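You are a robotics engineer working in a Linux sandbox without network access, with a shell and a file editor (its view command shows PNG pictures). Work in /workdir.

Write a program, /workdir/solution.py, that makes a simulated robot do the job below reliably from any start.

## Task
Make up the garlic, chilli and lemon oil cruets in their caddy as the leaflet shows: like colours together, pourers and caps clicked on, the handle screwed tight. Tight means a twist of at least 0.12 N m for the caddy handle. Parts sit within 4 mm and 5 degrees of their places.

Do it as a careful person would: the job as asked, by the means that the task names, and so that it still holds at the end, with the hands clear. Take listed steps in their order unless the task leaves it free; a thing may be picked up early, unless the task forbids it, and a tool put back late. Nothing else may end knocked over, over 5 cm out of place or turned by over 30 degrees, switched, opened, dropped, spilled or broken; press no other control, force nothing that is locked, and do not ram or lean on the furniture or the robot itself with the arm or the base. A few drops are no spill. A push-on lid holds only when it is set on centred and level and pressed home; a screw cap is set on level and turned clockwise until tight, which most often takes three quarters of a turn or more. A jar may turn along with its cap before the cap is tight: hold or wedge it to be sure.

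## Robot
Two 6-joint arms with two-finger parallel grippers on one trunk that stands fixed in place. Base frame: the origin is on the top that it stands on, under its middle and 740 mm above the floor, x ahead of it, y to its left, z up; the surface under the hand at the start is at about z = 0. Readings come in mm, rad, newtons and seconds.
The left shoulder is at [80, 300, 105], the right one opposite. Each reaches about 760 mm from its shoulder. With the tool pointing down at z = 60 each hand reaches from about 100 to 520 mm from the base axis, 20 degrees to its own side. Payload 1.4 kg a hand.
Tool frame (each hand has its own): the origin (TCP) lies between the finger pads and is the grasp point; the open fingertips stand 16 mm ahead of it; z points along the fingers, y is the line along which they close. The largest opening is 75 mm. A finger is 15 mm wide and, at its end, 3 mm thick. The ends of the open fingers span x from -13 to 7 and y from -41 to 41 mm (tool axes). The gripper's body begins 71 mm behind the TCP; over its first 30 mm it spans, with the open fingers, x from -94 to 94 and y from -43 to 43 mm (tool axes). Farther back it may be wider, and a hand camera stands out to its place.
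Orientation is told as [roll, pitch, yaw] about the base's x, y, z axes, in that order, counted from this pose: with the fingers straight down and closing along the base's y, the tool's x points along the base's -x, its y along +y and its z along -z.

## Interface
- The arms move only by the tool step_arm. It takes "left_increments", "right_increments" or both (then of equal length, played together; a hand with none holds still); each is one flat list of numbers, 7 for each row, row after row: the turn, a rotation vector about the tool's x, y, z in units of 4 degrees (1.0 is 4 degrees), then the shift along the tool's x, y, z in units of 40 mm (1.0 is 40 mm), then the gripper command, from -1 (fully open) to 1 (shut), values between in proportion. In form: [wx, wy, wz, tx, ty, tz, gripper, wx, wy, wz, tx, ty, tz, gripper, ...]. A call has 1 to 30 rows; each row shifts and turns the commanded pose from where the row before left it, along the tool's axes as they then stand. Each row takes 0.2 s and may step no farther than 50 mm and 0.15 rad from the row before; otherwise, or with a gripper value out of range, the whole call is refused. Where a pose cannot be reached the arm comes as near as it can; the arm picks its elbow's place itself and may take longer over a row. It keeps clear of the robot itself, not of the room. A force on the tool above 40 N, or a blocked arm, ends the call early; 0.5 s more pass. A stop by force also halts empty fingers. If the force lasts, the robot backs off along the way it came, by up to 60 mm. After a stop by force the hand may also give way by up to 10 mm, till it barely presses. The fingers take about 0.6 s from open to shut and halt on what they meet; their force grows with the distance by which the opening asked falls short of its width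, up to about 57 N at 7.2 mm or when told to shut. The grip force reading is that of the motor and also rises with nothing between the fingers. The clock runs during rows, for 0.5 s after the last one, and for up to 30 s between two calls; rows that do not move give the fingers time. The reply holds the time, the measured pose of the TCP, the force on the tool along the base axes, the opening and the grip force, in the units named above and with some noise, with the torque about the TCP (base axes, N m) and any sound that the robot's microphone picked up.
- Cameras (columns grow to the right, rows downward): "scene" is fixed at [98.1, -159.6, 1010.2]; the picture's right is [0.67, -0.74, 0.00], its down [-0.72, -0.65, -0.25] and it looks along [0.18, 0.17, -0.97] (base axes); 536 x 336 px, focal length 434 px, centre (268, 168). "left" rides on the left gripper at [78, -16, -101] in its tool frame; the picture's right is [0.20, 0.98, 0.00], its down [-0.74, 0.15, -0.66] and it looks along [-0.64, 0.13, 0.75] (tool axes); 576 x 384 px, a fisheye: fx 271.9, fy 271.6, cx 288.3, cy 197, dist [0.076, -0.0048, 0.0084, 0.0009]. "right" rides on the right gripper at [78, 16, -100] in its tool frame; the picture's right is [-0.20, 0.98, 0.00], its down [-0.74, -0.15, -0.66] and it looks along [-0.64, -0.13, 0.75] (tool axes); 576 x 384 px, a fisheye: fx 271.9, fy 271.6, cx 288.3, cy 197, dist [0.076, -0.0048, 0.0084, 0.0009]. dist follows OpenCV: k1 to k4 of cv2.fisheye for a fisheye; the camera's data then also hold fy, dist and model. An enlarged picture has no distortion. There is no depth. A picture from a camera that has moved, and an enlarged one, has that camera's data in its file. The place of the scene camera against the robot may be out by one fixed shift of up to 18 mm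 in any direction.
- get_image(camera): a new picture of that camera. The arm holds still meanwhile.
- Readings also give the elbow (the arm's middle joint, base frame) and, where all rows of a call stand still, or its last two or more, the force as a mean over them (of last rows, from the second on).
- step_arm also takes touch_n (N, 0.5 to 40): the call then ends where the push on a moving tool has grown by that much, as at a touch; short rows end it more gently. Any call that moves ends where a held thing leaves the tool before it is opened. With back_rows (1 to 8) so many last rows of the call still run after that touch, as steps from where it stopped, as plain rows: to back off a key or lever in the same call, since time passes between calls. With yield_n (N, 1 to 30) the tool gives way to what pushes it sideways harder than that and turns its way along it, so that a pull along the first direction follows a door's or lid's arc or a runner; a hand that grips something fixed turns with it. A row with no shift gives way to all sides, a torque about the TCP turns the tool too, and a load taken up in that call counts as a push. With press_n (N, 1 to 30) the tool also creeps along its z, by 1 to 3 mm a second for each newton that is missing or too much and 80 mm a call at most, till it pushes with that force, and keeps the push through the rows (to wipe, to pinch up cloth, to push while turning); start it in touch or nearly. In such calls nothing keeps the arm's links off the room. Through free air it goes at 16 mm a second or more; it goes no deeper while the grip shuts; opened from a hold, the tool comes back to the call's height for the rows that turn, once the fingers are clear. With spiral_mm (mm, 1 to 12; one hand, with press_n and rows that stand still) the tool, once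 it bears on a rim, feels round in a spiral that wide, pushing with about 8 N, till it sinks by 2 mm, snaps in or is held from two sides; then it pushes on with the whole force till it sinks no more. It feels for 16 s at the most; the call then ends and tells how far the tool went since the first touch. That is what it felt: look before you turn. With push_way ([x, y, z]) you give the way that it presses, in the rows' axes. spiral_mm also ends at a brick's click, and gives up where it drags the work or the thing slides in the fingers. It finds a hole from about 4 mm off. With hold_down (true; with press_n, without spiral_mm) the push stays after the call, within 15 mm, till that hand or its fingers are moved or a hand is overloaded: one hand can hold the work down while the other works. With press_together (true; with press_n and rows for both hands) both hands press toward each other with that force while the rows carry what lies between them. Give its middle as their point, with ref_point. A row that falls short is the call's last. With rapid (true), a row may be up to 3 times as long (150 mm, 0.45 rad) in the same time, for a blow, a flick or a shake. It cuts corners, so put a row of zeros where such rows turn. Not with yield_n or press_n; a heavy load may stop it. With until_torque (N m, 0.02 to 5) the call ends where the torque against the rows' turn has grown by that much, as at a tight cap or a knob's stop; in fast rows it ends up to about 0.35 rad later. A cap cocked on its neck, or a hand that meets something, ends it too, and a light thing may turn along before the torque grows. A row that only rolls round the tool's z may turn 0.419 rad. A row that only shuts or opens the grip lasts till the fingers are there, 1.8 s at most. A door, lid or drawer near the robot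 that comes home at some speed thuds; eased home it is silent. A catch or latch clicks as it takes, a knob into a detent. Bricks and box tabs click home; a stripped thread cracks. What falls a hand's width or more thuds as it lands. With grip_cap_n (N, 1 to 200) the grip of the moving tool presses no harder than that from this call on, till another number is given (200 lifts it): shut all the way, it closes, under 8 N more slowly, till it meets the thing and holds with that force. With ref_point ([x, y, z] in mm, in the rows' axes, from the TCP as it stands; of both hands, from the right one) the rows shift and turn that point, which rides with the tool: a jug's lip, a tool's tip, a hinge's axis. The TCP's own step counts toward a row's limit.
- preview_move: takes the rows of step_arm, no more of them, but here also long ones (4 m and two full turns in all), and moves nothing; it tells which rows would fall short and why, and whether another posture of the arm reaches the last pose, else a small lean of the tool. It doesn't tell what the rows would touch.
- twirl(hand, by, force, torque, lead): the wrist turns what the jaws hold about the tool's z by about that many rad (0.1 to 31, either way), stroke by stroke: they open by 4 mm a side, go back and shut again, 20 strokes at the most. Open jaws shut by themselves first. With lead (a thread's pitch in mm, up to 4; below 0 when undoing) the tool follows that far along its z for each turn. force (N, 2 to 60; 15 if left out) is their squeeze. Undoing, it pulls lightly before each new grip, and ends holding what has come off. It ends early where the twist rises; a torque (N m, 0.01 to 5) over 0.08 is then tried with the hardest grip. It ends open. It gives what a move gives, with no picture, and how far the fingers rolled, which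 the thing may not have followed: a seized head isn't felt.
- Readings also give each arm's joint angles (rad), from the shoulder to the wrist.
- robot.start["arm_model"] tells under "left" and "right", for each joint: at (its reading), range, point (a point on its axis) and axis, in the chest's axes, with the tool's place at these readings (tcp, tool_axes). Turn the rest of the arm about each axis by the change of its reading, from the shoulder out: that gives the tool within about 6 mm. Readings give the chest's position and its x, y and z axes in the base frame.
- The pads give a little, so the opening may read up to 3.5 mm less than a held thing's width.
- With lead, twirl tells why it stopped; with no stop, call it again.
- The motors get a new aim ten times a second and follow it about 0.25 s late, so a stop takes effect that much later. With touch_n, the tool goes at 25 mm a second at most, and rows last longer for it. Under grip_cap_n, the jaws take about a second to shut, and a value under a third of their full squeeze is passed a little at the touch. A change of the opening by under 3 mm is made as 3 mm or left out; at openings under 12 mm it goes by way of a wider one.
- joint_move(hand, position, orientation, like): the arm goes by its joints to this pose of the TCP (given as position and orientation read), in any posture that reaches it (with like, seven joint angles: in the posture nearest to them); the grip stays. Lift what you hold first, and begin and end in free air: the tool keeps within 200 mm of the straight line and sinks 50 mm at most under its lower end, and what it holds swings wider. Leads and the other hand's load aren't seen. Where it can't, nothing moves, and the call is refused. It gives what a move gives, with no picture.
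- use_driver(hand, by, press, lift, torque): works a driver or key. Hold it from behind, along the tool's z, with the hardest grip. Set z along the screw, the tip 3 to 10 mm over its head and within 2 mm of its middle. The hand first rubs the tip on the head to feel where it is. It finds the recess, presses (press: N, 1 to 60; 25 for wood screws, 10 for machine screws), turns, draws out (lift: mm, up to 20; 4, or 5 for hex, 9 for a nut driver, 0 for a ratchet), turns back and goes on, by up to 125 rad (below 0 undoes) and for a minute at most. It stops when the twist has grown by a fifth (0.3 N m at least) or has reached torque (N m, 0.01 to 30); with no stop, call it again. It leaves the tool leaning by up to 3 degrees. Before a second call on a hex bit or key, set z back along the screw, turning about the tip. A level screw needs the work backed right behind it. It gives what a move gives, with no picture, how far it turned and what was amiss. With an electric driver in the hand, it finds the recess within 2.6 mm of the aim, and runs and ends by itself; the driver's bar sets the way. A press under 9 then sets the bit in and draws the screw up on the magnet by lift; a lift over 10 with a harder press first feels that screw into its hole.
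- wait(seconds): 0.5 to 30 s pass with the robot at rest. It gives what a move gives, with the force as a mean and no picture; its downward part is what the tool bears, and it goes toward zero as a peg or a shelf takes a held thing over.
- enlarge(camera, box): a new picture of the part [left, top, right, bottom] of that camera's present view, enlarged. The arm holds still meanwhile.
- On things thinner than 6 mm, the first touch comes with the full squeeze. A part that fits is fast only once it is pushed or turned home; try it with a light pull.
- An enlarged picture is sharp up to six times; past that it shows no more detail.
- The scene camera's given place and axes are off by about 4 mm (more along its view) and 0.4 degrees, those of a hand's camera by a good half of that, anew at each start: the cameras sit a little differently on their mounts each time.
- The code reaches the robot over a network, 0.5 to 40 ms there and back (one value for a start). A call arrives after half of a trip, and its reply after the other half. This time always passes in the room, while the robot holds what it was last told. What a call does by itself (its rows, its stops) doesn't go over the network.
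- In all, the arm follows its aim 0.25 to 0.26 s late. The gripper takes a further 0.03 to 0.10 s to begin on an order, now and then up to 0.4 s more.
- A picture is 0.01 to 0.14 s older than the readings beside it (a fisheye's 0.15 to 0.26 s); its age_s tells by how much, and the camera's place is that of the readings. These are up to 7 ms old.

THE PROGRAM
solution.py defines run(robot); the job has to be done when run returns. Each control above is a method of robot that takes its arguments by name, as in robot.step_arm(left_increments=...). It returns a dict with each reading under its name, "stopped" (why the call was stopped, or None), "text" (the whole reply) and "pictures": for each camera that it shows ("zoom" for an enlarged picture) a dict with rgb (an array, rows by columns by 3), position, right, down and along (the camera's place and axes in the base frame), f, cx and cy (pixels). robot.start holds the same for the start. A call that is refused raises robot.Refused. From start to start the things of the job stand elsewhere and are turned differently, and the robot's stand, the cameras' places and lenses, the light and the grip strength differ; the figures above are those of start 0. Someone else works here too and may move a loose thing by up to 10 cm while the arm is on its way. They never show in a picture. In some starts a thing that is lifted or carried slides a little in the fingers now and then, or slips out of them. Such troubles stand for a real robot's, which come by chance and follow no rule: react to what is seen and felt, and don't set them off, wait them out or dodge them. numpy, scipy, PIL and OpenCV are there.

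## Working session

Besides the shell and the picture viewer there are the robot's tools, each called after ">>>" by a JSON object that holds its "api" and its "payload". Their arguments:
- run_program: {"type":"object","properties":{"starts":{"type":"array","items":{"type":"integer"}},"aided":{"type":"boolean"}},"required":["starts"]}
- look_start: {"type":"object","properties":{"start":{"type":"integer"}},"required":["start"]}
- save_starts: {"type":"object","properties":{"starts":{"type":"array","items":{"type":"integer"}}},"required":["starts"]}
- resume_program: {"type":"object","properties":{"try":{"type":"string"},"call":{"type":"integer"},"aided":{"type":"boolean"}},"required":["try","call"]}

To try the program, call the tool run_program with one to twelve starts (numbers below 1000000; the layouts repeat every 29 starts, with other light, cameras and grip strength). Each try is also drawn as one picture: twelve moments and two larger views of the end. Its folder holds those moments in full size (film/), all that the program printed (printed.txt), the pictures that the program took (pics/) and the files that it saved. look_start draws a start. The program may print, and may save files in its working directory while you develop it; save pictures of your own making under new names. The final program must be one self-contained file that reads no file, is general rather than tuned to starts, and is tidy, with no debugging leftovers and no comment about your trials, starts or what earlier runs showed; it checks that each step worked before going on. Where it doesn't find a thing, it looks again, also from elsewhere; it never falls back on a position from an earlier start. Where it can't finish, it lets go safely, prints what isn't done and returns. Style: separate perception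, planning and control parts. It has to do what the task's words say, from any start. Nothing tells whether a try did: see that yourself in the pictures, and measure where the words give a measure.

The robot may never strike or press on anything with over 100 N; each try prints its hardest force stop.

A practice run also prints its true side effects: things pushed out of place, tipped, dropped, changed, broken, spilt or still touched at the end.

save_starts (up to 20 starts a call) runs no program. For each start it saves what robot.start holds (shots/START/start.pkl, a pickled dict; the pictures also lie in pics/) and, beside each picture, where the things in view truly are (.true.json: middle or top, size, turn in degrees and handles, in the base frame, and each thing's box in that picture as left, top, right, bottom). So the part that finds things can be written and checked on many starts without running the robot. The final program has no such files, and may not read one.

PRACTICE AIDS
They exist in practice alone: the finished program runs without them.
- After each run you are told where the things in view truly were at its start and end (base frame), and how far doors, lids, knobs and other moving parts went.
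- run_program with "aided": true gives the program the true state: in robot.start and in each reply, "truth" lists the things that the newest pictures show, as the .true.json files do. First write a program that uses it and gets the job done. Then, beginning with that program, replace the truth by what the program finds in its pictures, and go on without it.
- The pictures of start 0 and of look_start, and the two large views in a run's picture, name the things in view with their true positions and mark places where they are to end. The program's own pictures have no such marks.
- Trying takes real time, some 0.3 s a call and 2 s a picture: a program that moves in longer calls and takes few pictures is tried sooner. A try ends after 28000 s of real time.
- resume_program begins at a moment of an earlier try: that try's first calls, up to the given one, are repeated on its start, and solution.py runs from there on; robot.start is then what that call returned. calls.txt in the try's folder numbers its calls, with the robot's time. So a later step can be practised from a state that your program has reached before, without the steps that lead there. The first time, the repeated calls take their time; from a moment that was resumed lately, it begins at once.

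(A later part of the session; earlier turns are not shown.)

```bash
cd /workdir && cat src/e_plan.py
```

```text
# ======================================================================
# Planning: room for the arm
# ======================================================================

def finger_points():
    """Points on one finger, closed to the middle, as (x, y, z, radius)."""
    rows = []
    for z in (16, 11, 5, -2, -10, -19, -29, -40, -50, -60):
        back = -8 - 0.9 * (16 - z)
        thick = np.interp(-z, [-15, 12, 24, 60], [3, 7.7, 12.4, 27])
        rows += [(x, y, z, 0) for x in np.linspace(back, 6.5, 2 + int((6.5 - back) / 12))
                 for y in (0, thick)]
    return np.array(rows)


FINGER_POINTS = finger_points()
HAND_BALLS = np.array(
    [(x, y, -72, 13) for x in (-80, -60, -40, -20, 0) for y in (-52, -31, -10, 10, 31, 52)]
    + [(x, y, -60, 8) for x in (-90, -78) for y in (-38, -25, -12, 0, 12, 25, 38)]
    + [(-44, 0, z, 36) for z in (-105, -135, -165)] + [(x, 0, -122, 13) for x in (5, 25, 45, 62)])
CAMERA_BALL = np.array([85, 18, -110, 24])
HAND_BOXES = [(-8, (8, 32), -12, 20), (-30, (30, 50), -60, -12), (-40, (48, 58), -90, -55),
              (-44, (30, 30), -205, -90), (50, (55, 36), -140, -82)]
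UPPER_ARM_RADIUS = 48.0
WALL = 660.0


def hand_balls(side, opening):
    """The hand in its tool's frame, as balls."""
    finger = FINGER_POINTS + [0, opening / 2, 0, 0]
    return np.vstack([finger, finger * [1, -1, 1, 1], HAND_BALLS,
                      CAMERA_BALL * [1, -1 if side == "left" else 1, 1, 1]])


def part_balls(kind, where):
    """A part with this pose, as balls along its axis."""
    rows = []
    for radius, foot, top in BULK[kind]:
        for z in np.linspace(foot, top, 2 + int((top - foot) / 12)):
            rows += [(*apply(where, radius * level(k * math.pi / 4) + UP * z), 0) for k in range(8)]
    return np.array(rows)


def moved(balls, by):
    return np.column_stack([apply(by, balls[:, :3]), balls[:, 3]])


def link_balls(points):
    """The arm from its shoulder to its wrist, as balls; points are its joints."""
    shares = np.linspace(0, 1, 6)[:, None]
    middles = np.vstack([a + shares * (b - a) for a, b in zip(points[1:4], points[2:5])])
    return np.column_stack([middles, np.repeat([45, 45, 40], 6)])


def gap_to_line(balls, a, b):
    """How far the balls stay from the stretch between two points."""
    shares = np.clip((balls[:, :3] - a) @ (b - a) / norm(b - a) ** 2, 0, 1)[:, None]
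    return (np.linalg.norm(balls[:, :3] - a - shares * (b - a), axis=1) - balls[:, 3]).min()


class Obstacles:
    """Upright boxes with rounded corners, each in a frame of its own."""

    def __init__(self):
        self.frames, self.sizes = np.zeros((0, 4, 4)), np.zeros((0, 5))

    def add(self, where, radius, foot, top, half=(0, 0)):
        self.frames = np.concatenate([self.frames, inverse(where)[None]])
        self.sizes = np.vstack([self.sizes, [*half, radius, foot, top]])

    def add_part(self, part):
        if part.kind == "tray":
            for k in range(4):
                half = np.abs(level((k + 1) * math.pi / 2)[:2]) * (TRAY_HALF - 2)
                middle = level(k * math.pi / 2) * [*TRAY_HALF - 2, 0]
                self.add(part.pose @ pose(middle), 1, -10, TRAY_RIM, half)
            return
        for radius, foot, top in BULK[part.kind]:
            self.add(part.pose, radius, foot, top)

    def add_feet(self, belief):
        """The foot of each arm, and the room over its plate that the robot keeps clear of."""
        for tool in belief.tools.values():
            foot = tool.kinematics.base * [1, 1, 0]
            self.add(pose(foot), 56, 0, 170)
            self.add(pose(foot), 9, 0, 76, (34, 100))

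    def gaps(self, balls):
        """How far each ball stays from the nearest obstacle."""
        local = balls[:, :3] @ self.frames[:, :3, :3].transpose(0, 2, 1) + self.frames[:, None, :3, 3]
        sizes = self.sizes[:, None]
        out = np.maximum(np.abs(local[..., :2]) - sizes[..., :2], 0)
        beside = np.hypot(out[..., 0], out[..., 1]) - sizes[..., 2]
        above = np.maximum(sizes[..., 3] - local[..., 2], local[..., 2] - sizes[..., 4])
        apart = np.where((beside > 0) & (above > 0), np.hypot(beside, above),
                         np.maximum(beside, above))
        return apart.min(axis=0) - balls[:, 3]


def parking_joints(kinematics):
    """A posture high up and out of the way on the arm's own side."""
    azimuth = 0.45 * np.sign(kinematics.base[1])
    place = kinematics.base * [1, 1, 0] + 190 * level(azimuth) + UP * 300
    return kinematics.solve(pose(place, tool_rotation(azimuth, 50 * DEG)))


class Room:
    """What one arm has to keep clear of, and how much room it has in a posture.

    With alone, the other arm is taken to be parked, wherever it is now.
    """

    JOINT_MARGIN = 2.5 * DEG

    def __init__(self, belief, side, without=(), alone=False):
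        self.belief, self.tool = belief, belief.tools[side]
        self.kinematics = self.tool.kinematics
        self.things, self.feet, self.rim = Obstacles(), Obstacles(), Obstacles()
        self.feet.add_feet(belief)
        self.rim.add_part(belief.tray)
        self.add_fixtures()
        other = belief.tools[other_side(side)]
        self.add_arm(other.kinematics, parking_joints(other.kinematics) if alone else other.joints)
        for part in belief.found_parts():
            if part not in without and part.root is not self.tool:
                self.things.add_part(part)
        held = belief.held_by(self.tool)
        self.load = np.zeros((0, 4)) if held is None else part_balls(held.kind, held.local)

    def add_fixtures(self):
        """The table, the camera's pole, the wall, and what stands behind and beyond the tray."""
        add, tray = self.things.add, self.belief.tray
        add(pose(), 5000, -500, -2)
        add(pose(), 55, 0, 1000)
        add(pose([WALL + 100, 0, 0]), 0, 0, 1000, (100, 2000))
        if tray.known:
            x, y, _ = tray.middle
            add(tray.pose, 0, -10, TRAY_FLOOR - 2, TRAY_HALF)
            add(pose([x + 345, y - 75, 0], rot([0, 0.3, 0])), 0, -100, 340, (191, 250))
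            add(pose([400, y - 600, 0]), 0, 0, 70, (500, 300))
        else:
            add(pose([620, -280, 0], rot([0, 0.3, 0])), 0, -100, 340, (191, 400))

    def add_arm(self, kinematics, joints):
        tool, points, _ = kinematics.chain(joints)
        for a, b in zip([points[0] * [1, 1, 0], *points[1:4]], points[1:5]):
            self.things.add(pose(a, rot_onto(UP, unit(b - a))), 60, -40, norm(b - a) + 40)
        for x, half, foot, top in HAND_BOXES:
            self.things.add(tool @ pose([x, 0, 0]), 10, foot, top, half)

    def cover_unknown(self, top):
        """Takes the whole table to be filled up to this height."""
        self.things.add(pose([600, 0, 0]), 0, -100, top, (460, 900))

    def joints(self, tool):
        """The true joint angles for a tool pose, and their least margin; None if out of reach."""
        joints = self.kinematics.solve(tool)
        if joints is None:
            return None, -1.0
        margin = self.margin(joints)
        return (joints if margin > self.JOINT_MARGIN else None), margin

    def margin(self, joints):
        """How far the joints are from their limits; only a close call is reckoned in full."""
        low, high = self.kinematics.limits.T
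        for rounds in (0, 1):
            read = self.tool.joints_to_read(joints, rounds)
            margin = min((read - low).min(), (high - read).min(), read[2] - 28 * DEG)
            if not -2 * DEG < margin < 10 * DEG:
                break
        return margin

    def gap(self, joints, opening, loaded=True):
        """The least gap between the arm, with what it holds, and anything else."""
        tool, points, _ = self.kinematics.chain(joints)
        hand = hand_balls(self.tool.side, opening)
        if loaded:
            hand = np.vstack([hand, self.load])
        hand = moved(hand, tool)
        return min(self.things.gaps(np.vstack([hand, link_balls(points)])).min(),
                   self.feet.gaps(hand).min(), gap_to_line(hand, *points[1:3]) - UPPER_ARM_RADIUS,
                   self.tool.gap_to(joints, self.tool.barred))

    def pinches_rim(self, tool, width):
        """Whether the fingers would meet the tray's rim as they close to this width."""
        tips = FINGER_POINTS[FINGER_POINTS[:, 2] > 0]
        swept = [(tips + [0, width / 2 + out, 0, 0]) * [1, way, 1, 1]
                 for out in (0, 2.5, 5) for way in (1, -1)]
        return self.rim.gaps(moved(np.vstack(swept), tool)).min() < 1.5

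    def sight_gap(self, tool, target, spare):
        """How widely the camera's line of sight passes things, but for its last stretch."""
        eye = apply(tool, self.tool.camera.local[:3, 3])
        steps = np.arange(spare, max(norm(eye - target), spare + 1), 8.0)[:, None]
        line = target + steps * unit(eye - target)
        return self.things.gaps(np.column_stack([line, np.zeros(len(line))])).min()

    # ---- paths

    def leg_is_free(self, a, b, opening, needed):
        """Whether the straight way between two postures keeps the gap that needed asks for."""
        share = 0.0
        length = np.abs(b - a) @ JOINT_LEVERS + 1
        while share < 1:
            joints = a + share * (b - a)
            gap = self.gap(joints, opening)
            spare = gap - needed(joints)
            if spare < 0:
                return False
            share += max(spare, 12) / length
        return True

    def path(self, goal, opening):
        """Postures that lead from the present one to goal, as roomily as can be; None if none do."""
        ways = [(14, 0, self.raised), (10, 40, self.raised), (6, 90, self.raised),
                (6, 90, self.roomier)]
        return next(filter(None, (self.route(goal, opening, *way) for way in ways)), None)

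    def route(self, goal, opening, margin, grace, stops_near):
        """A way to goal whose gaps widen to the margin, from so far beyond its ends on."""
        start = self.tool.joints
        ends = [(self.kinematics.chain(q)[0][:3, 3], self.gap(q, opening)) for q in (start, goal)]

        def needed(joints):
            here = self.kinematics.chain(joints)[0][:3, 3]
            return min(margin, *(gap - 1.5 + 0.12 * max(0, norm(here - end) - grace)
                                 for end, gap in ends))

        def length(route):
            return sum(np.abs(b - a) @ [5, 4, 3, 2, 1.5, 1] for a, b in zip(route[:-1], route[1:]))

        ways_out, ways_in = ([None, *stops_near(end, opening, needed)] for end in (start, goal))
        routes = [[q for q in (start, a, middle, b, goal) if q is not None]
                  for middle in (None, parking_joints(self.kinematics))
                  for a in ways_out for b in ways_in]
        known = {}
        for route in sorted(routes, key=length):
            legs = list(zip(route[:-1], route[1:]))
            if any(known.get((id(a), id(b))) is False for a, b in legs):
                continue
            for a, b in legs[::2] + legs[1::2]:
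                if (id(a), id(b)) not in known:
                    known[id(a), id(b)] = self.leg_is_free(a, b, opening, needed)
                if not known[id(a), id(b)]:
                    break
            else:
                return route[1:]
        return None

    def roomier(self, joints, opening, needed):
        """The roomiest of many postures, drawn at random, that a free way leads to from here."""
        draw = np.random.default_rng(0).normal
        near = [joints + draw(size=6) * reach / JOINT_LEVERS for reach in np.linspace(20, 150, 600)]
        near = sorted((q for q in near if self.margin(q) > self.JOINT_MARGIN),
                      key=lambda q: -self.gap(q, opening))
        return itertools.islice(
            (q for q in near if self.leg_is_free(joints, q, opening, needed)), 12)

    def raised(self, start, opening, needed):
        """Free postures above this one, tilted outward as far as the wrist needs it."""
        tool = self.kinematics.chain(start)[0]
        outward = level(heading_of(tool[:3, 3] - self.kinematics.base))
        postures = []
        for rise, back in itertools.product((35, 75, 120, 180, 240), (0, 70)):
            higher = shifted(tool, UP * rise - outward * back)
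            for tilt in np.arange(0, 61, 10) * DEG:
                joints, _ = self.joints(turned(higher, np.cross(outward, UP) * tilt, higher[:3, 3]))
                if joints is not None:
                    if self.gap(joints, opening) > needed(joints):
                        postures.append(joints)
                    break
        return postures


# ======================================================================
# Planning: grasps and views
# ======================================================================

# A way to hold a part: the tool's pose in the part's frame, the part's width there,
# and the turns of that pose about the part's axis that are worth a try.
Hold = namedtuple("Hold", "cost grasp width turns")
# A way to take a part: the arm, the hold's pose and width, the opening to come with,
# the least gap allowed on the way, how high above the part the hand first stops to
# look, the rests on the table that the part may be brought to (None if it goes to
# its seat), and the tool's pose over that place.
Pick = namedtuple("Pick", "cost side grasp width opening gap rise rests end",
                  defaults=(None, None))
# A pose on the table in which a part may be left, and the cost of going on from there.
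Rest = namedtuple("Rest", "cost pose")
# A way to put a part down: the tool's poses from the end back to where it comes from.
Placing = namedtuple("Placing", "cost way")
LEAST_GAP = 3.0
HOVER = 14.0


@contextmanager
def supposing(part, where):
    """Lets a part rest in this pose for the time being."""
    before = part.parent, part.local
    part.parent, part.local = None, where
    try:
        yield
    finally:
        part.parent, part.local = before


def grasp_at(height, tilt, reach):
    """The tool's pose on a part: tilted from its axis, the tips reaching so far past the axis."""
    rotation = tool_rotation(0, tilt)
    return pose(UP * height - rotation @ [-1, 0, FINGERTIP - reach], rotation)


def usual_grasp(kind, tilt, reach):
    """The grasp that is as low on a part as it may be when the part is put in its place."""
    grasp = grasp_at(0, tilt, reach)
    tips = apply(grasp, [(-5.6, 0, FINGERTIP), (5.6, 0, FINGERTIP)])
    return shifted(grasp, UP * (HANDLING[kind].lowest - tips[:, 2].min()))


def reach_for_depth(tilt, depth):
    """The reach with which a fingertip's leading corner lies so deep beyond a part's axis."""
    return (depth - 5.6 * abs(math.cos(tilt))) / max(abs(math.sin(tilt)), 0.4)


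def downward_in(where):
    """The heading, in a part's own frame, of the side that faces down."""
    return heading_of(-where[2, :3])


def spun(angle):
    return pose(rotation=rot(UP * angle))


class Planner:
    """Chooses arms, grasps, places to put things and places to look from."""
< truncated lines 338-379 >
...osts less than limit.
        """
        ranked = []
        for index, (cost, tools, _) in enumerate(options):
            awkward = self.posture_cost(room, tools) if cost < limit else None
            if awkward is not None:
                ranked.append((cost + awkward, index))
        best = None
        for cost, index in sorted(ranked):
            if cost >= limit:
                break
            _, tools, target = options[index]
            cost += 1.5 * ramp(room.sight_gap(tools[0], target, 38), 10, -10)
            for extra, opening in openings:
                crowding = self.crowding_cost(room, tools, opening, least, limit - cost - extra)
                if crowding is not None:
                    limit = cost + extra + crowding
                    best = limit, index, opening
        return best

    # ---- putting down

    def ways_to_seat(self, room, part, grasp):
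        """The handle comes in sideways between two cruets, the other parts from above."""
        handling, seat = HANDLING[part.kind], self.belief.seat_pose(part)
        top = UP * (handling.clear + HOVER)
        tracks = [[0 * top, top / 3, 2 * top / 3, top]]
        if part.kind == "handle":
            gaps = [seat[:3, :3] @ -unit(ring_place(colour) * [1, 1, 0]) for colour in COLOURS]
            tracks = [[0 * top, top, top + 50 * gap, top + 105 * gap] for gap in gaps]
            tracks = [track for track in tracks if room.things.gaps(
                part_balls(part.kind, shifted(seat, track[-1]))).min() > 8]
        for track, heading in itertools.product(tracks, self.HEADINGS):
            yield (0, [shifted(seat @ spun(heading) @ grasp, shift) for shift in track],
                   apply(seat, UP * handling.entry))

    def ways_to_rest(self, part, grasp, rests):
        """A squat part may be let go leaning, where the hand could not stand it upright."""
        most = HANDLING[part.kind].rights
        for rest in rests:
            lying, floor = lean_of(rest.pose) > 25 * DEG, lowest_of(part.kind, rest.pose)
            fingers_down = downward_in(rest.pose) - heading_of(grasp[:3, 2]) if lying else 0
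            for share in (0,) if lying or not most else (0, -0.4, 0.4, -0.7, 0.7, -1, 1):
                lean = pose(rotation=rot(grasp[:3, 1] * share * most))
                for turn in self.HEADINGS + fingers_down:
                    end = set_on(part.kind, rest.pose @ spun(turn) @ lean, floor)
                    if (end @ grasp)[2, 2] < -0.3:
                        yield (rest.cost + 2 * share ** 2,
                               [shifted(end @ grasp, UP * up) for up in (0, 20, 45)], end[:3, 3])

    def placing(self, room, part, grasp, width, rests, limit=math.inf):
        """The best way to bring a part in this grasp to one of the rests, or else its seat."""
        options = list(self.ways_to_seat(room, part, grasp) if rests is None
                       else self.ways_to_rest(part, grasp, rests))
        best = self.station(room, options, [(0, width + 10)], LEAST_GAP, limit)
        return best and Placing(best[0], options[best[1]][1])

    def clutter(self, part):
        """What a part left on the table has to stay clear of; the handle may lie across a rim."""
        things, rims = Obstacles(), part.kind != "handle"
        if rims:
            things.add(pose(self.belief.cruet_tray), CRUET_TRAY_RADIUS, 0, TRAY_RIM)
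        things.add_feet(self.belief)
        for other in self.belief.found_parts():
            if other is not part and (rims or other.kind != "tray"):
                things.add_part(other)
        return things

    def free_spots(self, part, count):
        """Some clear spots between the middles of the trays, the roomiest first."""
        belief, chosen = self.belief, []
        x, y = np.meshgrid(np.arange(190, 341, 10.0),
                           np.arange(belief.tray.middle[1] - 60, belief.cruet_tray[1], 10))
        spots = np.column_stack([x.ravel(), y.ravel(), np.zeros(x.size)])
        spots[:, 2] = belief.floor_heights(spots)
        gaps = self.clutter(part).gaps(np.column_stack([spots + UP * 4, np.zeros(len(spots))]))
        merits = np.minimum(gaps, 80) - 0.03 * np.linalg.norm(spots - part.middle, axis=1)
        merits[gaps < width_of(part.kind) / 2 + 14] = -math.inf
        while len(chosen) < count and merits.max() > -math.inf:
            chosen.append(spots[merits.argmax()])
            merits[np.linalg.norm(spots - chosen[-1], axis=1) < 45] = -math.inf
        return chosen

    def lying_poses(self, part):
        """Poses of the part on its side, at free spots and turned every way."""
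        things = self.clutter(part)
        poses = (lying_pose(part.kind, spot, heading)
                 for spot in self.free_spots(part, 6) for heading in self.HEADINGS[::2])
        return [where for where in poses if things.gaps(part_balls(part.kind, where)).min() > 7]

    def useful_rests(self, part, poses, onward_rests, count):
        """The first few of the poses from which the part can be taken on."""
        rests = []
        for where in poses:
            with supposing(part, where):
                onward = self.pick(part, onward_rests)
            if onward:
                rests.append(Rest(onward.cost, where))
            if len(rests) == count:
                break
        return [rest._replace(cost=rest.cost - min(r.cost for r in rests)) for rest in rests]

    def any_rests(self, part):
        """Rests for a held part that cannot be brought to where it was meant to go."""
        rests = []
        if part.kind != "handle":
            rests += [Rest(0, pose(spot)) for spot in self.free_spots(part, 5)]
        if part.kind != "cruet" or not part.upright:
            rests += [Rest(6, where) for where in self.lying_poses(part)]
        return rests

    @staticmethod
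    def stroke(room, tool, axis):
        """How far the hand can swing about the handle: counter-clockwise, and clockwise."""
        ends, opening = [], HANDLING["handle"].width + 12
        for way in (1, -1):
            angle = 0.0
            while angle < 80 * DEG:
                joints, margin = room.joints(turned(tool, UP * way * (angle + 4 * DEG), axis))
                if margin < 5 * DEG or room.gap(joints, opening, False) < 5:
                    break
                angle += 4 * DEG
            ends.append(angle)
        return ends

    # ---- picking up

    def holds(self, part, to_lay):
        """Holds that suit the way the part rests; there are more if it is only to be laid down."""
        kind, width, lean = part.kind, HANDLING[part.kind].width, lean_of(part.pose)
        if part.upright:
            best_tilt = (10 if HANDLING[kind].push else 20) * DEG
            for tilt in self.TILTS:
                yield Hold(4 * (tilt - best_tilt) ** 2, usual_grasp(kind, tilt, 7), width,
                           self.HEADINGS)
            return
        for (cost, depth), way in itertools.product(self.DEPTHS, (1, -1)):
            turns = downward_in(part.pose) + (way < 0) * math.pi + self.ROLLS
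            if lean > 160 * DEG:
                turns = self.HEADINGS
            for tilt in way * self.STEEP_TILTS[np.abs(self.STEEP_TILTS - lean) < 55 * DEG]:
                grasp = usual_grasp(kind, tilt, reach_for_depth(tilt, depth))
                yield Hold(cost, grasp, width, turns)
                if kind == "cap":
                    yield Hold(cost + 1.5, shifted(grasp, UP * 4), width, turns)
            for (height, across), pitch in itertools.product(OTHER_HOLDS[kind] * to_lay, self.PITCHES):
                tilt = way * min(lean + pitch, 150 * DEG)
                yield Hold(cost, grasp_at(height, tilt, reach_for_depth(tilt, depth)), across, turns)
        if to_lay and kind == "cap":
            yield from self.holds_by_ends(part)

    def holds_by_ends(self, part):
        """Holds of a lying cap by its ends; some are askew or off its axis, to keep off a rim."""
        for skew, off, (cost, depth), way in itertools.product(
                self.SKEWS, (0, 3.5, -3.5), self.DEPTHS, (1, -1)):
            grasp = (pose(head_of(part.kind), rot([way * math.pi / 2, 0, 0]))
                     @ grasp_at(0, math.pi / 2, depth) @ pose([off, 0, 0], rot(UP * skew)))
            width = height_of(part.kind) + 10 * abs(skew)
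            yield Hold(1 + cost + 5 * abs(skew) + 0.2 * abs(off), grasp, width,
                       downward_in(part.pose) + self.PITCHES)

    def picking(self, room, part, hold, gap, limit):
        """The best way for one arm to come at a part for this hold, or None."""
        height = hold.grasp[2, 3]
        rise = max(45.0, height_of(part.kind) - height + 30) if part.upright else 45.0
        grasps = [spun(turn) @ hold.grasp for turn in hold.turns]
        grasps = [grasp for grasp in grasps if not room.pinches_rim(part.pose @ grasp, hold.width)]
        options = [(0 if part.upright else 4 * (part.pose @ grasp)[2, 1] ** 2,
                    [shifted(part.pose @ grasp, UP * up) for up in (0, 10, 25, rise)],
                    apply(part.pose, UP * height)) for grasp in grasps]
        snug = hold.width + 5 * (part.kind == "infuser")
        best = self.station(room, options, [(0, snug + 16), (0.5, snug + 11), (1.5, snug + 7)],
                            gap, limit)
        return best and Pick(best[0], room.tool.side, grasps[best[1]], hold.width, best[2], gap, rise)

    def pick(self, part, rests, gap=LEAST_GAP):
        """The best pick after which the same hand can bring the part to a rest or its seat."""
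        best, to_lay = None, bool(rests) and lean_of(rests[0].pose) > 25 * DEG
        for side in SIDES:
            room, room_after = (Room(self.belief, side, gone, alone=True) for gone in ([], [part]))
            for hold in self.holds(part, to_lay):
                limit = (best.cost if best else math.inf) - hold.cost
                pick = limit > 0 and self.picking(room, part, hold, gap, limit)
                placing = pick and self.placing(room_after, part, pick.grasp, hold.width, rests,
                                                limit - pick.cost)
                if placing:
                    best = pick._replace(cost=hold.cost + pick.cost + placing.cost, rests=rests,
                                         end=placing.way[-1])
        return best

    def still_fits(self, part, plan):
        """Whether a pick can be made, now that more is known of where things are."""
        room, tool = Room(self.belief, plan.side), part.pose @ plan.grasp
        joints, _ = room.joints(tool)
        return (joints is not None and room.gap(joints, plan.opening) > plan.gap - 1.5
                and not room.pinches_rim(shifted(tool, 1.5 * UP), plan.width))

    def next_pick(self, part):
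        """The pick that gets a part on: to its seat if it can, else to a better rest.

        A fallen part that has to be pressed home is stood up first. One that lies
        awkwardly is first laid down elsewhere. Tight gaps are the last resort.
        """
        must_stand = not part.upright and HANDLING[part.kind].push > 0
        onward, pick = None, None if must_stand else self.pick(part, None)
        if must_stand or part.upright and pick is None and part.kind != "handle":
            onward = self.useful_rests(part, map(pose, self.free_spots(part, 12)), None, 4)
            pick = self.pick(part, onward)
        if pick and (part.upright or pick.cost < self.AWKWARD * (1 + part.rested)):
            return pick
        laid = [] if part.upright else self.useful_rests(part, self.lying_poses(part), onward, 8)
        return (self.pick(part, laid) or pick or self.pick(part, onward, 0)
                or self.pick(part, laid, 0))

    # ---- views

    def high_postures(self, room, count):
        """Free postures, drawn at random, in which the camera looks down on the table."""
        draw, base = self.random.uniform, room.kinematics.base
        for _ in range(count):
            azimuth = draw(-1.5, 1.0) * np.sign(base[1])
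            place = base * [1, 1, 0] + draw(90, 450) * level(azimuth) + UP * draw(130, 330)
            rotation = tool_rotation(azimuth, draw(5, 45) * DEG) @ rot(UP * draw(-2, 2))
            rotation = rot(level(azimuth) * draw(-0.5, 0.5)) @ rotation
            joints, _ = room.joints(pose(place, rotation))
            if joints is not None:
                yield joints, pose(place, rotation)

    def sight_worth(self, tool, tool_pose, points, best_distance):
        """How well the camera would see each point from this tool pose, from 0 to 1."""
        camera = tool_pose @ tool.camera.local
        seen = apply(inverse(camera), points)
        uv, distance = tool.lens.project(seen), np.linalg.norm(seen, axis=1)
        inside = np.minimum(uv, tool.lens.size - uv).min(axis=1)
        steep = (camera[2, 3] - points[:, 2]) / distance
        hidden = gripper_hides(tool.opening, tool.camera.local[:3, 3],
                               apply(tool.camera.local, seen), 8)
        slanting = np.interp(steep, (0.25, 0.6, 0.85, 0.95), (0, 1, 1, 0.3))
        return (ramp(inside, 15, 45) * slanting * ~hidden * (seen[:, 2] > 0)
                * np.minimum(1, (best_distance / distance) ** 2))

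    def view(self, rooms, points, weights, like=None):
        """Arms and postures that would see most of the weighted points, best first.

        Postures near the one given as like are much preferred.
        """
        views = []
        for room in rooms:
            tool = room.tool
            for joints, tool_pose in self.high_postures(room, 500):
                worth = weights @ self.sight_worth(tool, tool_pose, points, 330)
                if like is not None:
                    worth *= math.exp(-np.abs(joints - like) @ [1.5, 1.5, 1, 1, 0.7, 0.5])
                views.append((worth * (1 - 0.03 * np.abs(joints - tool.joints).sum()), room, joints))
        views.sort(key=lambda view: -view[0])
        return ((room, joints) for _, room, joints in views
                if room.gap(joints, room.tool.opening) > 20)

    def close_view(self, room, sight, target, taken):
        """Free postures that see a target past all in sight, across the lines taken; best first."""
        tool, views = room.tool, []
        for joints, tool_pose in self.high_postures(room, 2500):
            line = unit(apply(tool_pose, tool.camera.local[:3, 3]) - target)
            fresh = min((1 - (line @ other) ** 2 for other in taken), default=1)
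            worth = self.sight_worth(tool, tool_pose, target[None], 220)[0] * (0.05 + fresh)
            if worth > 0:
                views.append((worth * (1 - 0.03 * np.abs(joints - tool.joints).sum()),
                              joints, tool_pose))
        views.sort(key=lambda view: -view[0])
        return (joints for _, joints, tool_pose in views
                if sight.sight_gap(tool_pose, target, 22) > 7 and room.gap(joints, tool.opening) > 20)
```

```bash
cd /workdir && cat src/f_control.py; sed -n 336,382p src/e_plan.py; cat t49.py; sed -n 1,60p dev.py
```

```text
# ======================================================================
# Control: moving the arms and taking pictures
# ======================================================================

class Setback(Exception):
    """A step did not go as planned; the job takes stock and tries anew."""


class Blocked(Setback):
    """The arm gets no farther the way that it was going."""


def eased(count):
    """Shares of a way, one for each row, that start and end gently."""
    shares = np.arange(1, count + 1) / count
    return shares ** 2 * (3 - 2 * shares)


def shortfall(reply):
    """By how many mm the robot cut a move short, to keep clear of itself."""
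    misses = re.findall(r"would meet [^;]*; short by ([\d.]+) mm", reply["text"])
    return max(map(float, misses), default=0.0)


class Arm:
    """One arm. Goals are true poses; the belief turns them into what the motors are told."""

    ROW_SHIFT, ROW_TURN, SWING_TURN = 42.0, 0.135, 0.09

    def __init__(self, robot, belief, side):
        self.robot, self.belief, self.side = robot, belief, side
        self.tool = belief.tools[side]
        self.asked = MAX_OPENING
        self.wood = wood_colour(robot.start["pictures"][side]["rgb"])
        self.clicks = 0

    def take(self, reply):
        self.clicks += any(sound in str(reply.get("heard")) for sound in ("snap", "click"))
        for side, tool in self.belief.tools.items():
            self.belief.take_reading(side, read_pose(reply, side))
            tool.opening = reply[side + "_width"]
        return reply

    def send(self, changes, still=1, opening=None, **options):
        """Moves the tool by these changes of pose, a row for each; tells why it stopped, if so.

        A new opening is taken on half way.
        """
        twists = [twist_of(change) for change in changes] + [np.zeros(6)] * still
        rows = []
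        for twist in twists:
            if opening is not None and len(rows) >= len(changes) // 2:
                self.asked = float(np.clip(opening, 0, MAX_OPENING))
            rows.append([*twist[3:] / (4 * DEG), *twist[:3] / 40, 1 - 2 * self.asked / MAX_OPENING])
        for first in range(0, len(rows), 30):
            flat = [round(float(value), 5) for row in rows[first:first + 30] for value in row]
            try:
                reply = self.take(self.robot.step_arm(**{self.side + "_increments": flat},
                                                      **options))
            except self.robot.Refused as refusal:
                raise Setback(f"a move was refused: {refusal}") from None
            if shortfall(reply) > 3:
                self.tool.barred.append(self.tool.joints)
                raise Blocked(f"the {self.side} arm would meet the robot")
            if reply["stopped"]:
                return reply["stopped"]
        return None

    def trace(self, readings, start=None, **options):
        """Moves the tool through these poses, as they would be read."""
        poses = [self.tool.reading if start is None else start, *readings]
        return self.send([inverse(a) @ b for a, b in zip(poses[:-1], poses[1:])], **options)

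    def to_read(self, goal):
        reading = self.tool.pose_to_read(goal)
        if reading is None:
            raise Setback("a pose is out of reach")
        return reading

    def follow(self, route, opening=None):
        """Goes through these true postures, straight in the joints, and comes to rest."""
        chain, readings = self.tool.kinematics.chain, []
        stops = [self.tool.read_joints, *map(self.tool.joints_to_read, route)]
        for a, b in zip(stops[:-1], stops[1:]):
            coarse = [chain(a + share * (b - a))[0] for share in np.linspace(0, 1, 9)]
            steps = max(np.abs(b - a).max() / self.ROW_TURN,
                        *(8 * steps_in(p, q, self.ROW_SHIFT, self.ROW_TURN)
                          for p, q in zip(coarse[:-1], coarse[1:])))
            readings += [chain(a + share * (b - a))[0] for share in eased(int(1.5 * steps) + 2)]
        stopped = self.trace(readings, still=3, opening=opening)
        if stopped or steps_in(self.tool.reading, readings[-1], 15, 5 * DEG) > 1:
            raise Setback(f"the {self.side} arm did not get through: {stopped}")

    def slide(self, goal, step=20.0, **options):
        """Goes straight to a true pose."""
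        here, there = self.tool.reading, self.to_read(goal)
        count = int(1.5 * steps_in(here, there, step, step / 250)) + 1
        stopped = self.trace([between(here, there, share) for share in eased(count)], **options)
        if stopped:
            raise Blocked(f"the {self.side} hand was stopped: {stopped}")

    def descend(self, goal):
        """Comes down gently to a true pose; tells how far above it a touch ended that."""
        try:
            self.slide(goal, touch_n=12)
        except Blocked:
            short = self.tool.pose[2, 3] - goal[2, 3]
            if short > 4:
                raise
            return max(0.0, short)
        return 0.0

    def lift(self, height):
        self.slide(shifted(self.tool.pose, UP * height))

    def miss(self, goal, point):
        """How far a point that rides with the tool is from where the goal puts it."""
        return apply(goal @ inverse(self.tool.pose), point) - point

    def settle(self, goal, point=None, within=0.35, tries=4):
        """Nudges the tool, against the joints' friction, till it stands at the goal.

        It gives up on something in its way before it presses hard.
        """
        riding = np.zeros(3) if point is None else apply(inverse(self.tool.pose), point)
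        unheeded = np.zeros(3)
        for _ in range(tries):
            miss = self.miss(goal, apply(self.tool.pose, riding))
            miss[2] -= np.clip(miss[2], -1, 1)
            square = steps_in(self.tool.pose, goal, math.inf, 0.8 * DEG) < 1
            if square and norm(miss * [1, 1, 0.6]) < within:
                return
            aim = shifted(self.tool.pose, miss) if square else goal
            self.slide(aim)
            unheeded += aim[:3, 3] - self.tool.pose[:3, 3]
            if norm(unheeded) > 10:
                self.slide(shifted(self.tool.pose, -unheeded))
                raise Blocked(f"the {self.side} hand meets something")

    def set_opening(self, opening):
        self.send([], still=3, opening=opening)
        return self.tool.opening

    def press(self, point, most):
        """Pushes straight down through a point, harder and harder, till it clicks."""
        start = command = self.tool.reading
        point, clicks = apply(start @ inverse(self.tool.pose), point), self.clicks
        for force in np.arange(3, most + 1, 3):
            here = shifted(start, UP * (self.tool.reading[2, 3] - start[2, 3]))
            if norm(self.tool.reading[:3, 3] - here[:3, 3]) > 6:
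                break
            aim = self.tool.kinematics.aim_for(here, -force * UP, point)
            stopped = self.send([inverse(command) @ aim], still=0)
            command = self.tool.reading if stopped else aim
            if stopped or self.clicks > clicks:
                break
        here = shifted(start, UP * (self.tool.reading[2, 3] - start[2, 3]))
        self.trace([between(command, here, share) for share in eased(4)], command)

    def swing(self, axis, angle, push=0.0, **options):
        """Turns the tool about an upright axis through a point, pushing down on it meanwhile.

        Tells why it stopped, if so.
        """
        start = self.tool.pose
        point = apply(self.tool.reading @ inverse(start), axis)
        shares = np.r_[0, eased(int(1.5 * abs(angle) / self.SWING_TURN) + 1), 1]
        readings = [self.to_read(turned(start, UP * angle * share, axis)) for share in shares]
        aims = [self.tool.kinematics.aim_for(each, -push * UP, point) for each in readings[:-1]]
        return self.trace([*aims, readings[-1]], **options)

    def twist(self, count=1):
        """How hard the tool is held back from turning clockwise, in N m."""
        return np.mean([self.take(self.robot.wait(seconds=0.5))[self.side + "_torque"][2]
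                        for _ in range(count)])

    def look(self, focus=None):
        """A view from where the hand stands, enlarged around these points if they are few."""
        box = None if focus is None else self.box_around(focus)
        if box is None:
            reply = self.robot.get_image(camera=self.side)
        else:
            reply = self.robot.enlarge(camera=self.side, box=box)
        picture = Picture(next(iter(reply["pictures"].values())), self.wood)
        return View(self.belief, self.tool, picture)

    def box_around(self, points):
        lens = self.tool.lens
        uv = np.clip(lens.project(apply(inverse(self.tool.camera.pose), points)), 0, lens.size)
        low, high = uv.min(axis=0), uv.max(axis=0)
        side = max(110, (high - low).max() + 30)
        if side > 330:
            return None
        corner = np.clip((low + high - side) / 2, 0, lens.size - side).astype(int)
        return [int(v) for v in (*corner, *(corner + int(side)))]
class Planner:
    """Chooses arms, grasps, places to put things and places to look from."""

    HEADINGS = np.arange(0, 360, 15) * DEG
    TILTS = np.array([20, 25, 15, 30, 10, 35, 40, 45, 50, 0, -10, -20]) * DEG
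    STEEP_TILTS = np.array([55, 50, 45, 60, 65, 40, 30, 20, 10]) * DEG
    PITCHES = np.array([0, 15, -15, 30, -30, 45, -45]) * DEG
    DEPTHS = [(0, 8), (0.2, 6), (1.4, 3.5), (4, 2)]
    ROLLS = np.array([0, 20, -20, 40, -40]) * DEG
    SKEWS = np.array([0, 8, -8, 16, -16]) * DEG
    AWKWARD = 9.0

    def __init__(self, belief):
        self.belief = belief
        self.random = np.random.default_rng(0)

    @staticmethod
    def posture_cost(room, tools):
        """How awkward the tool poses are for the arm; None if one is out of reach."""
        cost = 0.0
        for tool in tools:
            joints, margin = room.joints(tool)
            if joints is None:
                return None
            cost = max(cost, 3 * ramp(margin, 14 * DEG, 2 * DEG) ** 2
                       + 0.25 * (joints[4] - math.pi / 2) ** 2 + 0.08 * joints[5] ** 2)
        return cost

    @staticmethod
    def crowding_cost(room, tools, opening, least, limit):
        """The cost of coming near things at these poses; None if too near or beyond limit."""
        cost = 0.0
        for tool in tools:
            gap = room.gap(room.kinematics.solve(tool), opening, False) if limit > 0 else -math.inf
            cost = max(cost, 0.15 * max(0, 7.5 - gap) ** 2)
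            if gap < least or cost >= limit:
                return None
        return cost

    def station(self, room, options, openings, least, limit):
        """The cheapest of the options (cost, tool poses, point to see) with one of the openings.

        Each opening comes with its cost. Gives (cost, index, opening), or None if
        none costs less than limit.
        """
        ranked = []
        for index, (cost, tools, _) in enumerate(options):
from dev import *
import re
run=sys.argv[1]
print(sorted(int(re.search(r'_(\d+)\.pkl',f)[1]) for f in glob.glob(f'runs/{run}/state_*.pkl')))
for call in map(int,sys.argv[2:]):
    J=job_at(run,call);p=J.belief.part('cap',YELLOW);J.belief.rest_on_floor(p);t=time.time();r=J.planner.next_pick(p)
    print(call,'%.0fs'%(time.time()-t),p.middle,r and (r.side,'cost %.1f tilt %.0f open %.0f'%(r.cost,np.arctan2(-r.grasp[2,0],-r.grasp[2,2])/DEG,r.opening),r.gap,r.width,r.rests and lean_of(r.rests[0].pose)/DEG))
    if r:
        room=Room(J.belief,r.side);tool=p.pose@r.grasp;tips=FINGER_POINTS[FINGER_POINTS[:,2]>0]
        for out in(0,2.5,5,7.5): print(out,[room.rim.gaps(moved((tips+[0,r.width/2+out,0,0])*[1,w,1,1],tool)).min().round(1) for w in(1,-1)],end=' ')
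        print('y axis',tool[:3,1],'tip z',moved(tips,tool)[:,2].min())
import glob,pickle,time,sys
exec(compile(''.join(open(f).read() for f in sorted(glob.glob('/workdir/src/[a-y]_*.py'))),'/workdir/_all.py','exec'))
open('/workdir/_all.py','w').write(''.join(open(f).read() for f in sorted(glob.glob('/workdir/src/[a-y]_*.py'))))
from truth import truth
from mont import mont
np.set_printoptions(precision=2,suppress=True,linewidth=200)
TN={'white cruet':'garlic oil cruet','red cruet':'chilli oil cruet','yellow cruet':'lemon oil cruet','white infuser':'garlic infuser','red infuser':'chilli infuser','yellow infuser':'lemon infuser','caddy':'cruet caddy','handle':'caddy handle','tray':'pourer tray',**{c+' pourer':c+' pourer' for c in('white','red','yellow')},**{c+' cap':c+' spout cap' for c in('white','red','yellow')}}
def overlay(view,rgb,parts=None,k=1.5,gain=1.4):
    im=cv2.resize(np.clip(rgb[...,::-1]*gain,0,255).astype(np.uint8),None,fx=k,fy=k,interpolation=cv2.INTER_CUBIC)
    for p in parts or view.belief.found_parts():
        sp=inverse(view.tool.camera.pose)@p.pose;o,_=view.outline(p,sp)
        for u in (view.picture.project(apply(sp,o.points))+.5)*k: cv2.circle(im,tuple(np.round(u*4-2).astype(int)),3,(0,255,0),-1,shift=2)
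    return im[::-1,::-1].copy()
def stream(f):
    with open(f,'rb') as h:
        while True:
            try: yield pickle.load(h)
            except Exception: return
def load(run):
    """pics[n] = raw picture dict, snaps[n] = belief after picture n"""
    run=sorted(glob.glob(f'/workdir/runs/{run}*'))[0]
    pics={};n=0
    for name,k,rep in stream(run+'/rec.pkl'):
        if name in('get_image','enlarge'): n+=1;pics[n]=next(iter(rep['pictures'].values()))
    return pics,dict(stream(run+'/snap.pkl'))
class _U(pickle.Unpickler):
    def persistent_load(s, n): return None if n == 'robot' else globals()[n]
    def find_class(s, m, n):
        return globals()[n] if n in globals() and isinstance(globals()[n], type) and not m.startswith(('numpy','builtins','collections')) else super().find_class(m, n)
def job_at(run, call):
    return _U(open(sorted(glob.glob(f'/workdir/runs/{run}*'))[0] + f'/state_{call}.pkl', 'rb')).load()
```

```bash
cd /workdir && tail -25 runs/032_start225/log.txt | cut -c1-180; ls runs/032_start225/state_* | tail -30 | tr '\n' ' '
```

```text
== carry ['handle'] cpu 103
#536 step l n=2 t=811.8 p=[234.1, -147.0, 256.6] F=[-2.0, 5.0, -5.4] M=[-0.05, -0.01, 0.0] w=26.5   
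== mount_handle ['', 'handle'] cpu 103
STROKE [48. 24.]
PRINT #536 Trying again: a pose is out of reach
== carry ['handle'] cpu 103
#537 step l n=2 t=812.8 p=[234.6, -146.8, 261.3] F=[-1.3, 0.9, -2.2] M=[0.0, -0.02, -0.02] w=26.5   
== mount_handle ['', 'handle'] cpu 103
STROKE [48. 24.]
PRINT #537 Trying again: a pose is out of reach
== carry ['handle'] cpu 103
#538 step l n=2 t=813.8 p=[235.2, -147.9, 254.3] F=[1.1, -1.3, 0.1] M=[0.01, 0.03, 0.01] w=26.5   
== mount_handle ['', 'handle'] cpu 103
STROKE [48. 24.]
PRINT #538 Trying again: a pose is out of reach
PRINT #538 Stopped, since the handle will not go to its place. Not done: handle
== carry ['handle'] cpu 103
== carry ['handle'] cpu 104
== carry ['handle'] cpu 105
== carry ['handle'] cpu 106
#539 step l n=3 t=818.3 p=[235.2, -148.7, 258.9] F=[0.03, -0.58, 0.08] M=[0.04, 0.0, 0.03] w=38.5   
#540 step l n=30 t=825.2 p=[238.7, 379.4, 298.3] F=[1.2, -0.8, 0.7] M=[0.0, -0.02, -0.02] w=38.5   
#541 step l n=5 t=826.8 p=[232.7, 382.8, 295.0] F=[0.63, -0.56, 0.99] M=[-0.01, 0.05, 0.01] w=38.5   
#542 step r n=3 t=827.9 p=[235.6, -377.8, 299.2] F=[-0.01, 0.53, -0.04] M=[-0.02, 0.02, 0.02] w=74.7   
PRINT #542 calls 542 pics 91 cpu 107
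runs/032_start225/state_423.pkl runs/032_start225/state_433.pkl runs/032_start225/state_442.pkl runs/032_start225/state_452.pkl runs/032_start225/state_462.pkl runs/032_start225/state_474.pkl runs/032_start225/state_496.pkl runs/032_start225/state_508.pkl runs/032_start225/state_516.pkl runs/032_start225/state_517.pkl runs/032_start225/state_518.pkl runs/032_start225/state_519.pkl runs/032_start225/state_520.pkl runs/032_start225/state_521.pkl runs/032_start225/state_522.pkl runs/032_start225/state_523.pkl runs/032_start225/state_524.pkl runs/032_start225/state_525.pkl runs/032_start225/state_526.pkl runs/032_start225/state_527.pkl runs/032_start225/state_528.pkl runs/032_start225/state_529.pkl runs/032_start225/state_530.pkl runs/032_start225/state_531.pkl runs/032_start225/state_532.pkl runs/032_start225/state_533.pkl runs/032_start225/state_534.pkl runs/032_start225/state_535.pkl runs/032_start225/state_536.pkl runs/032_start225/state_537.pkl 
```

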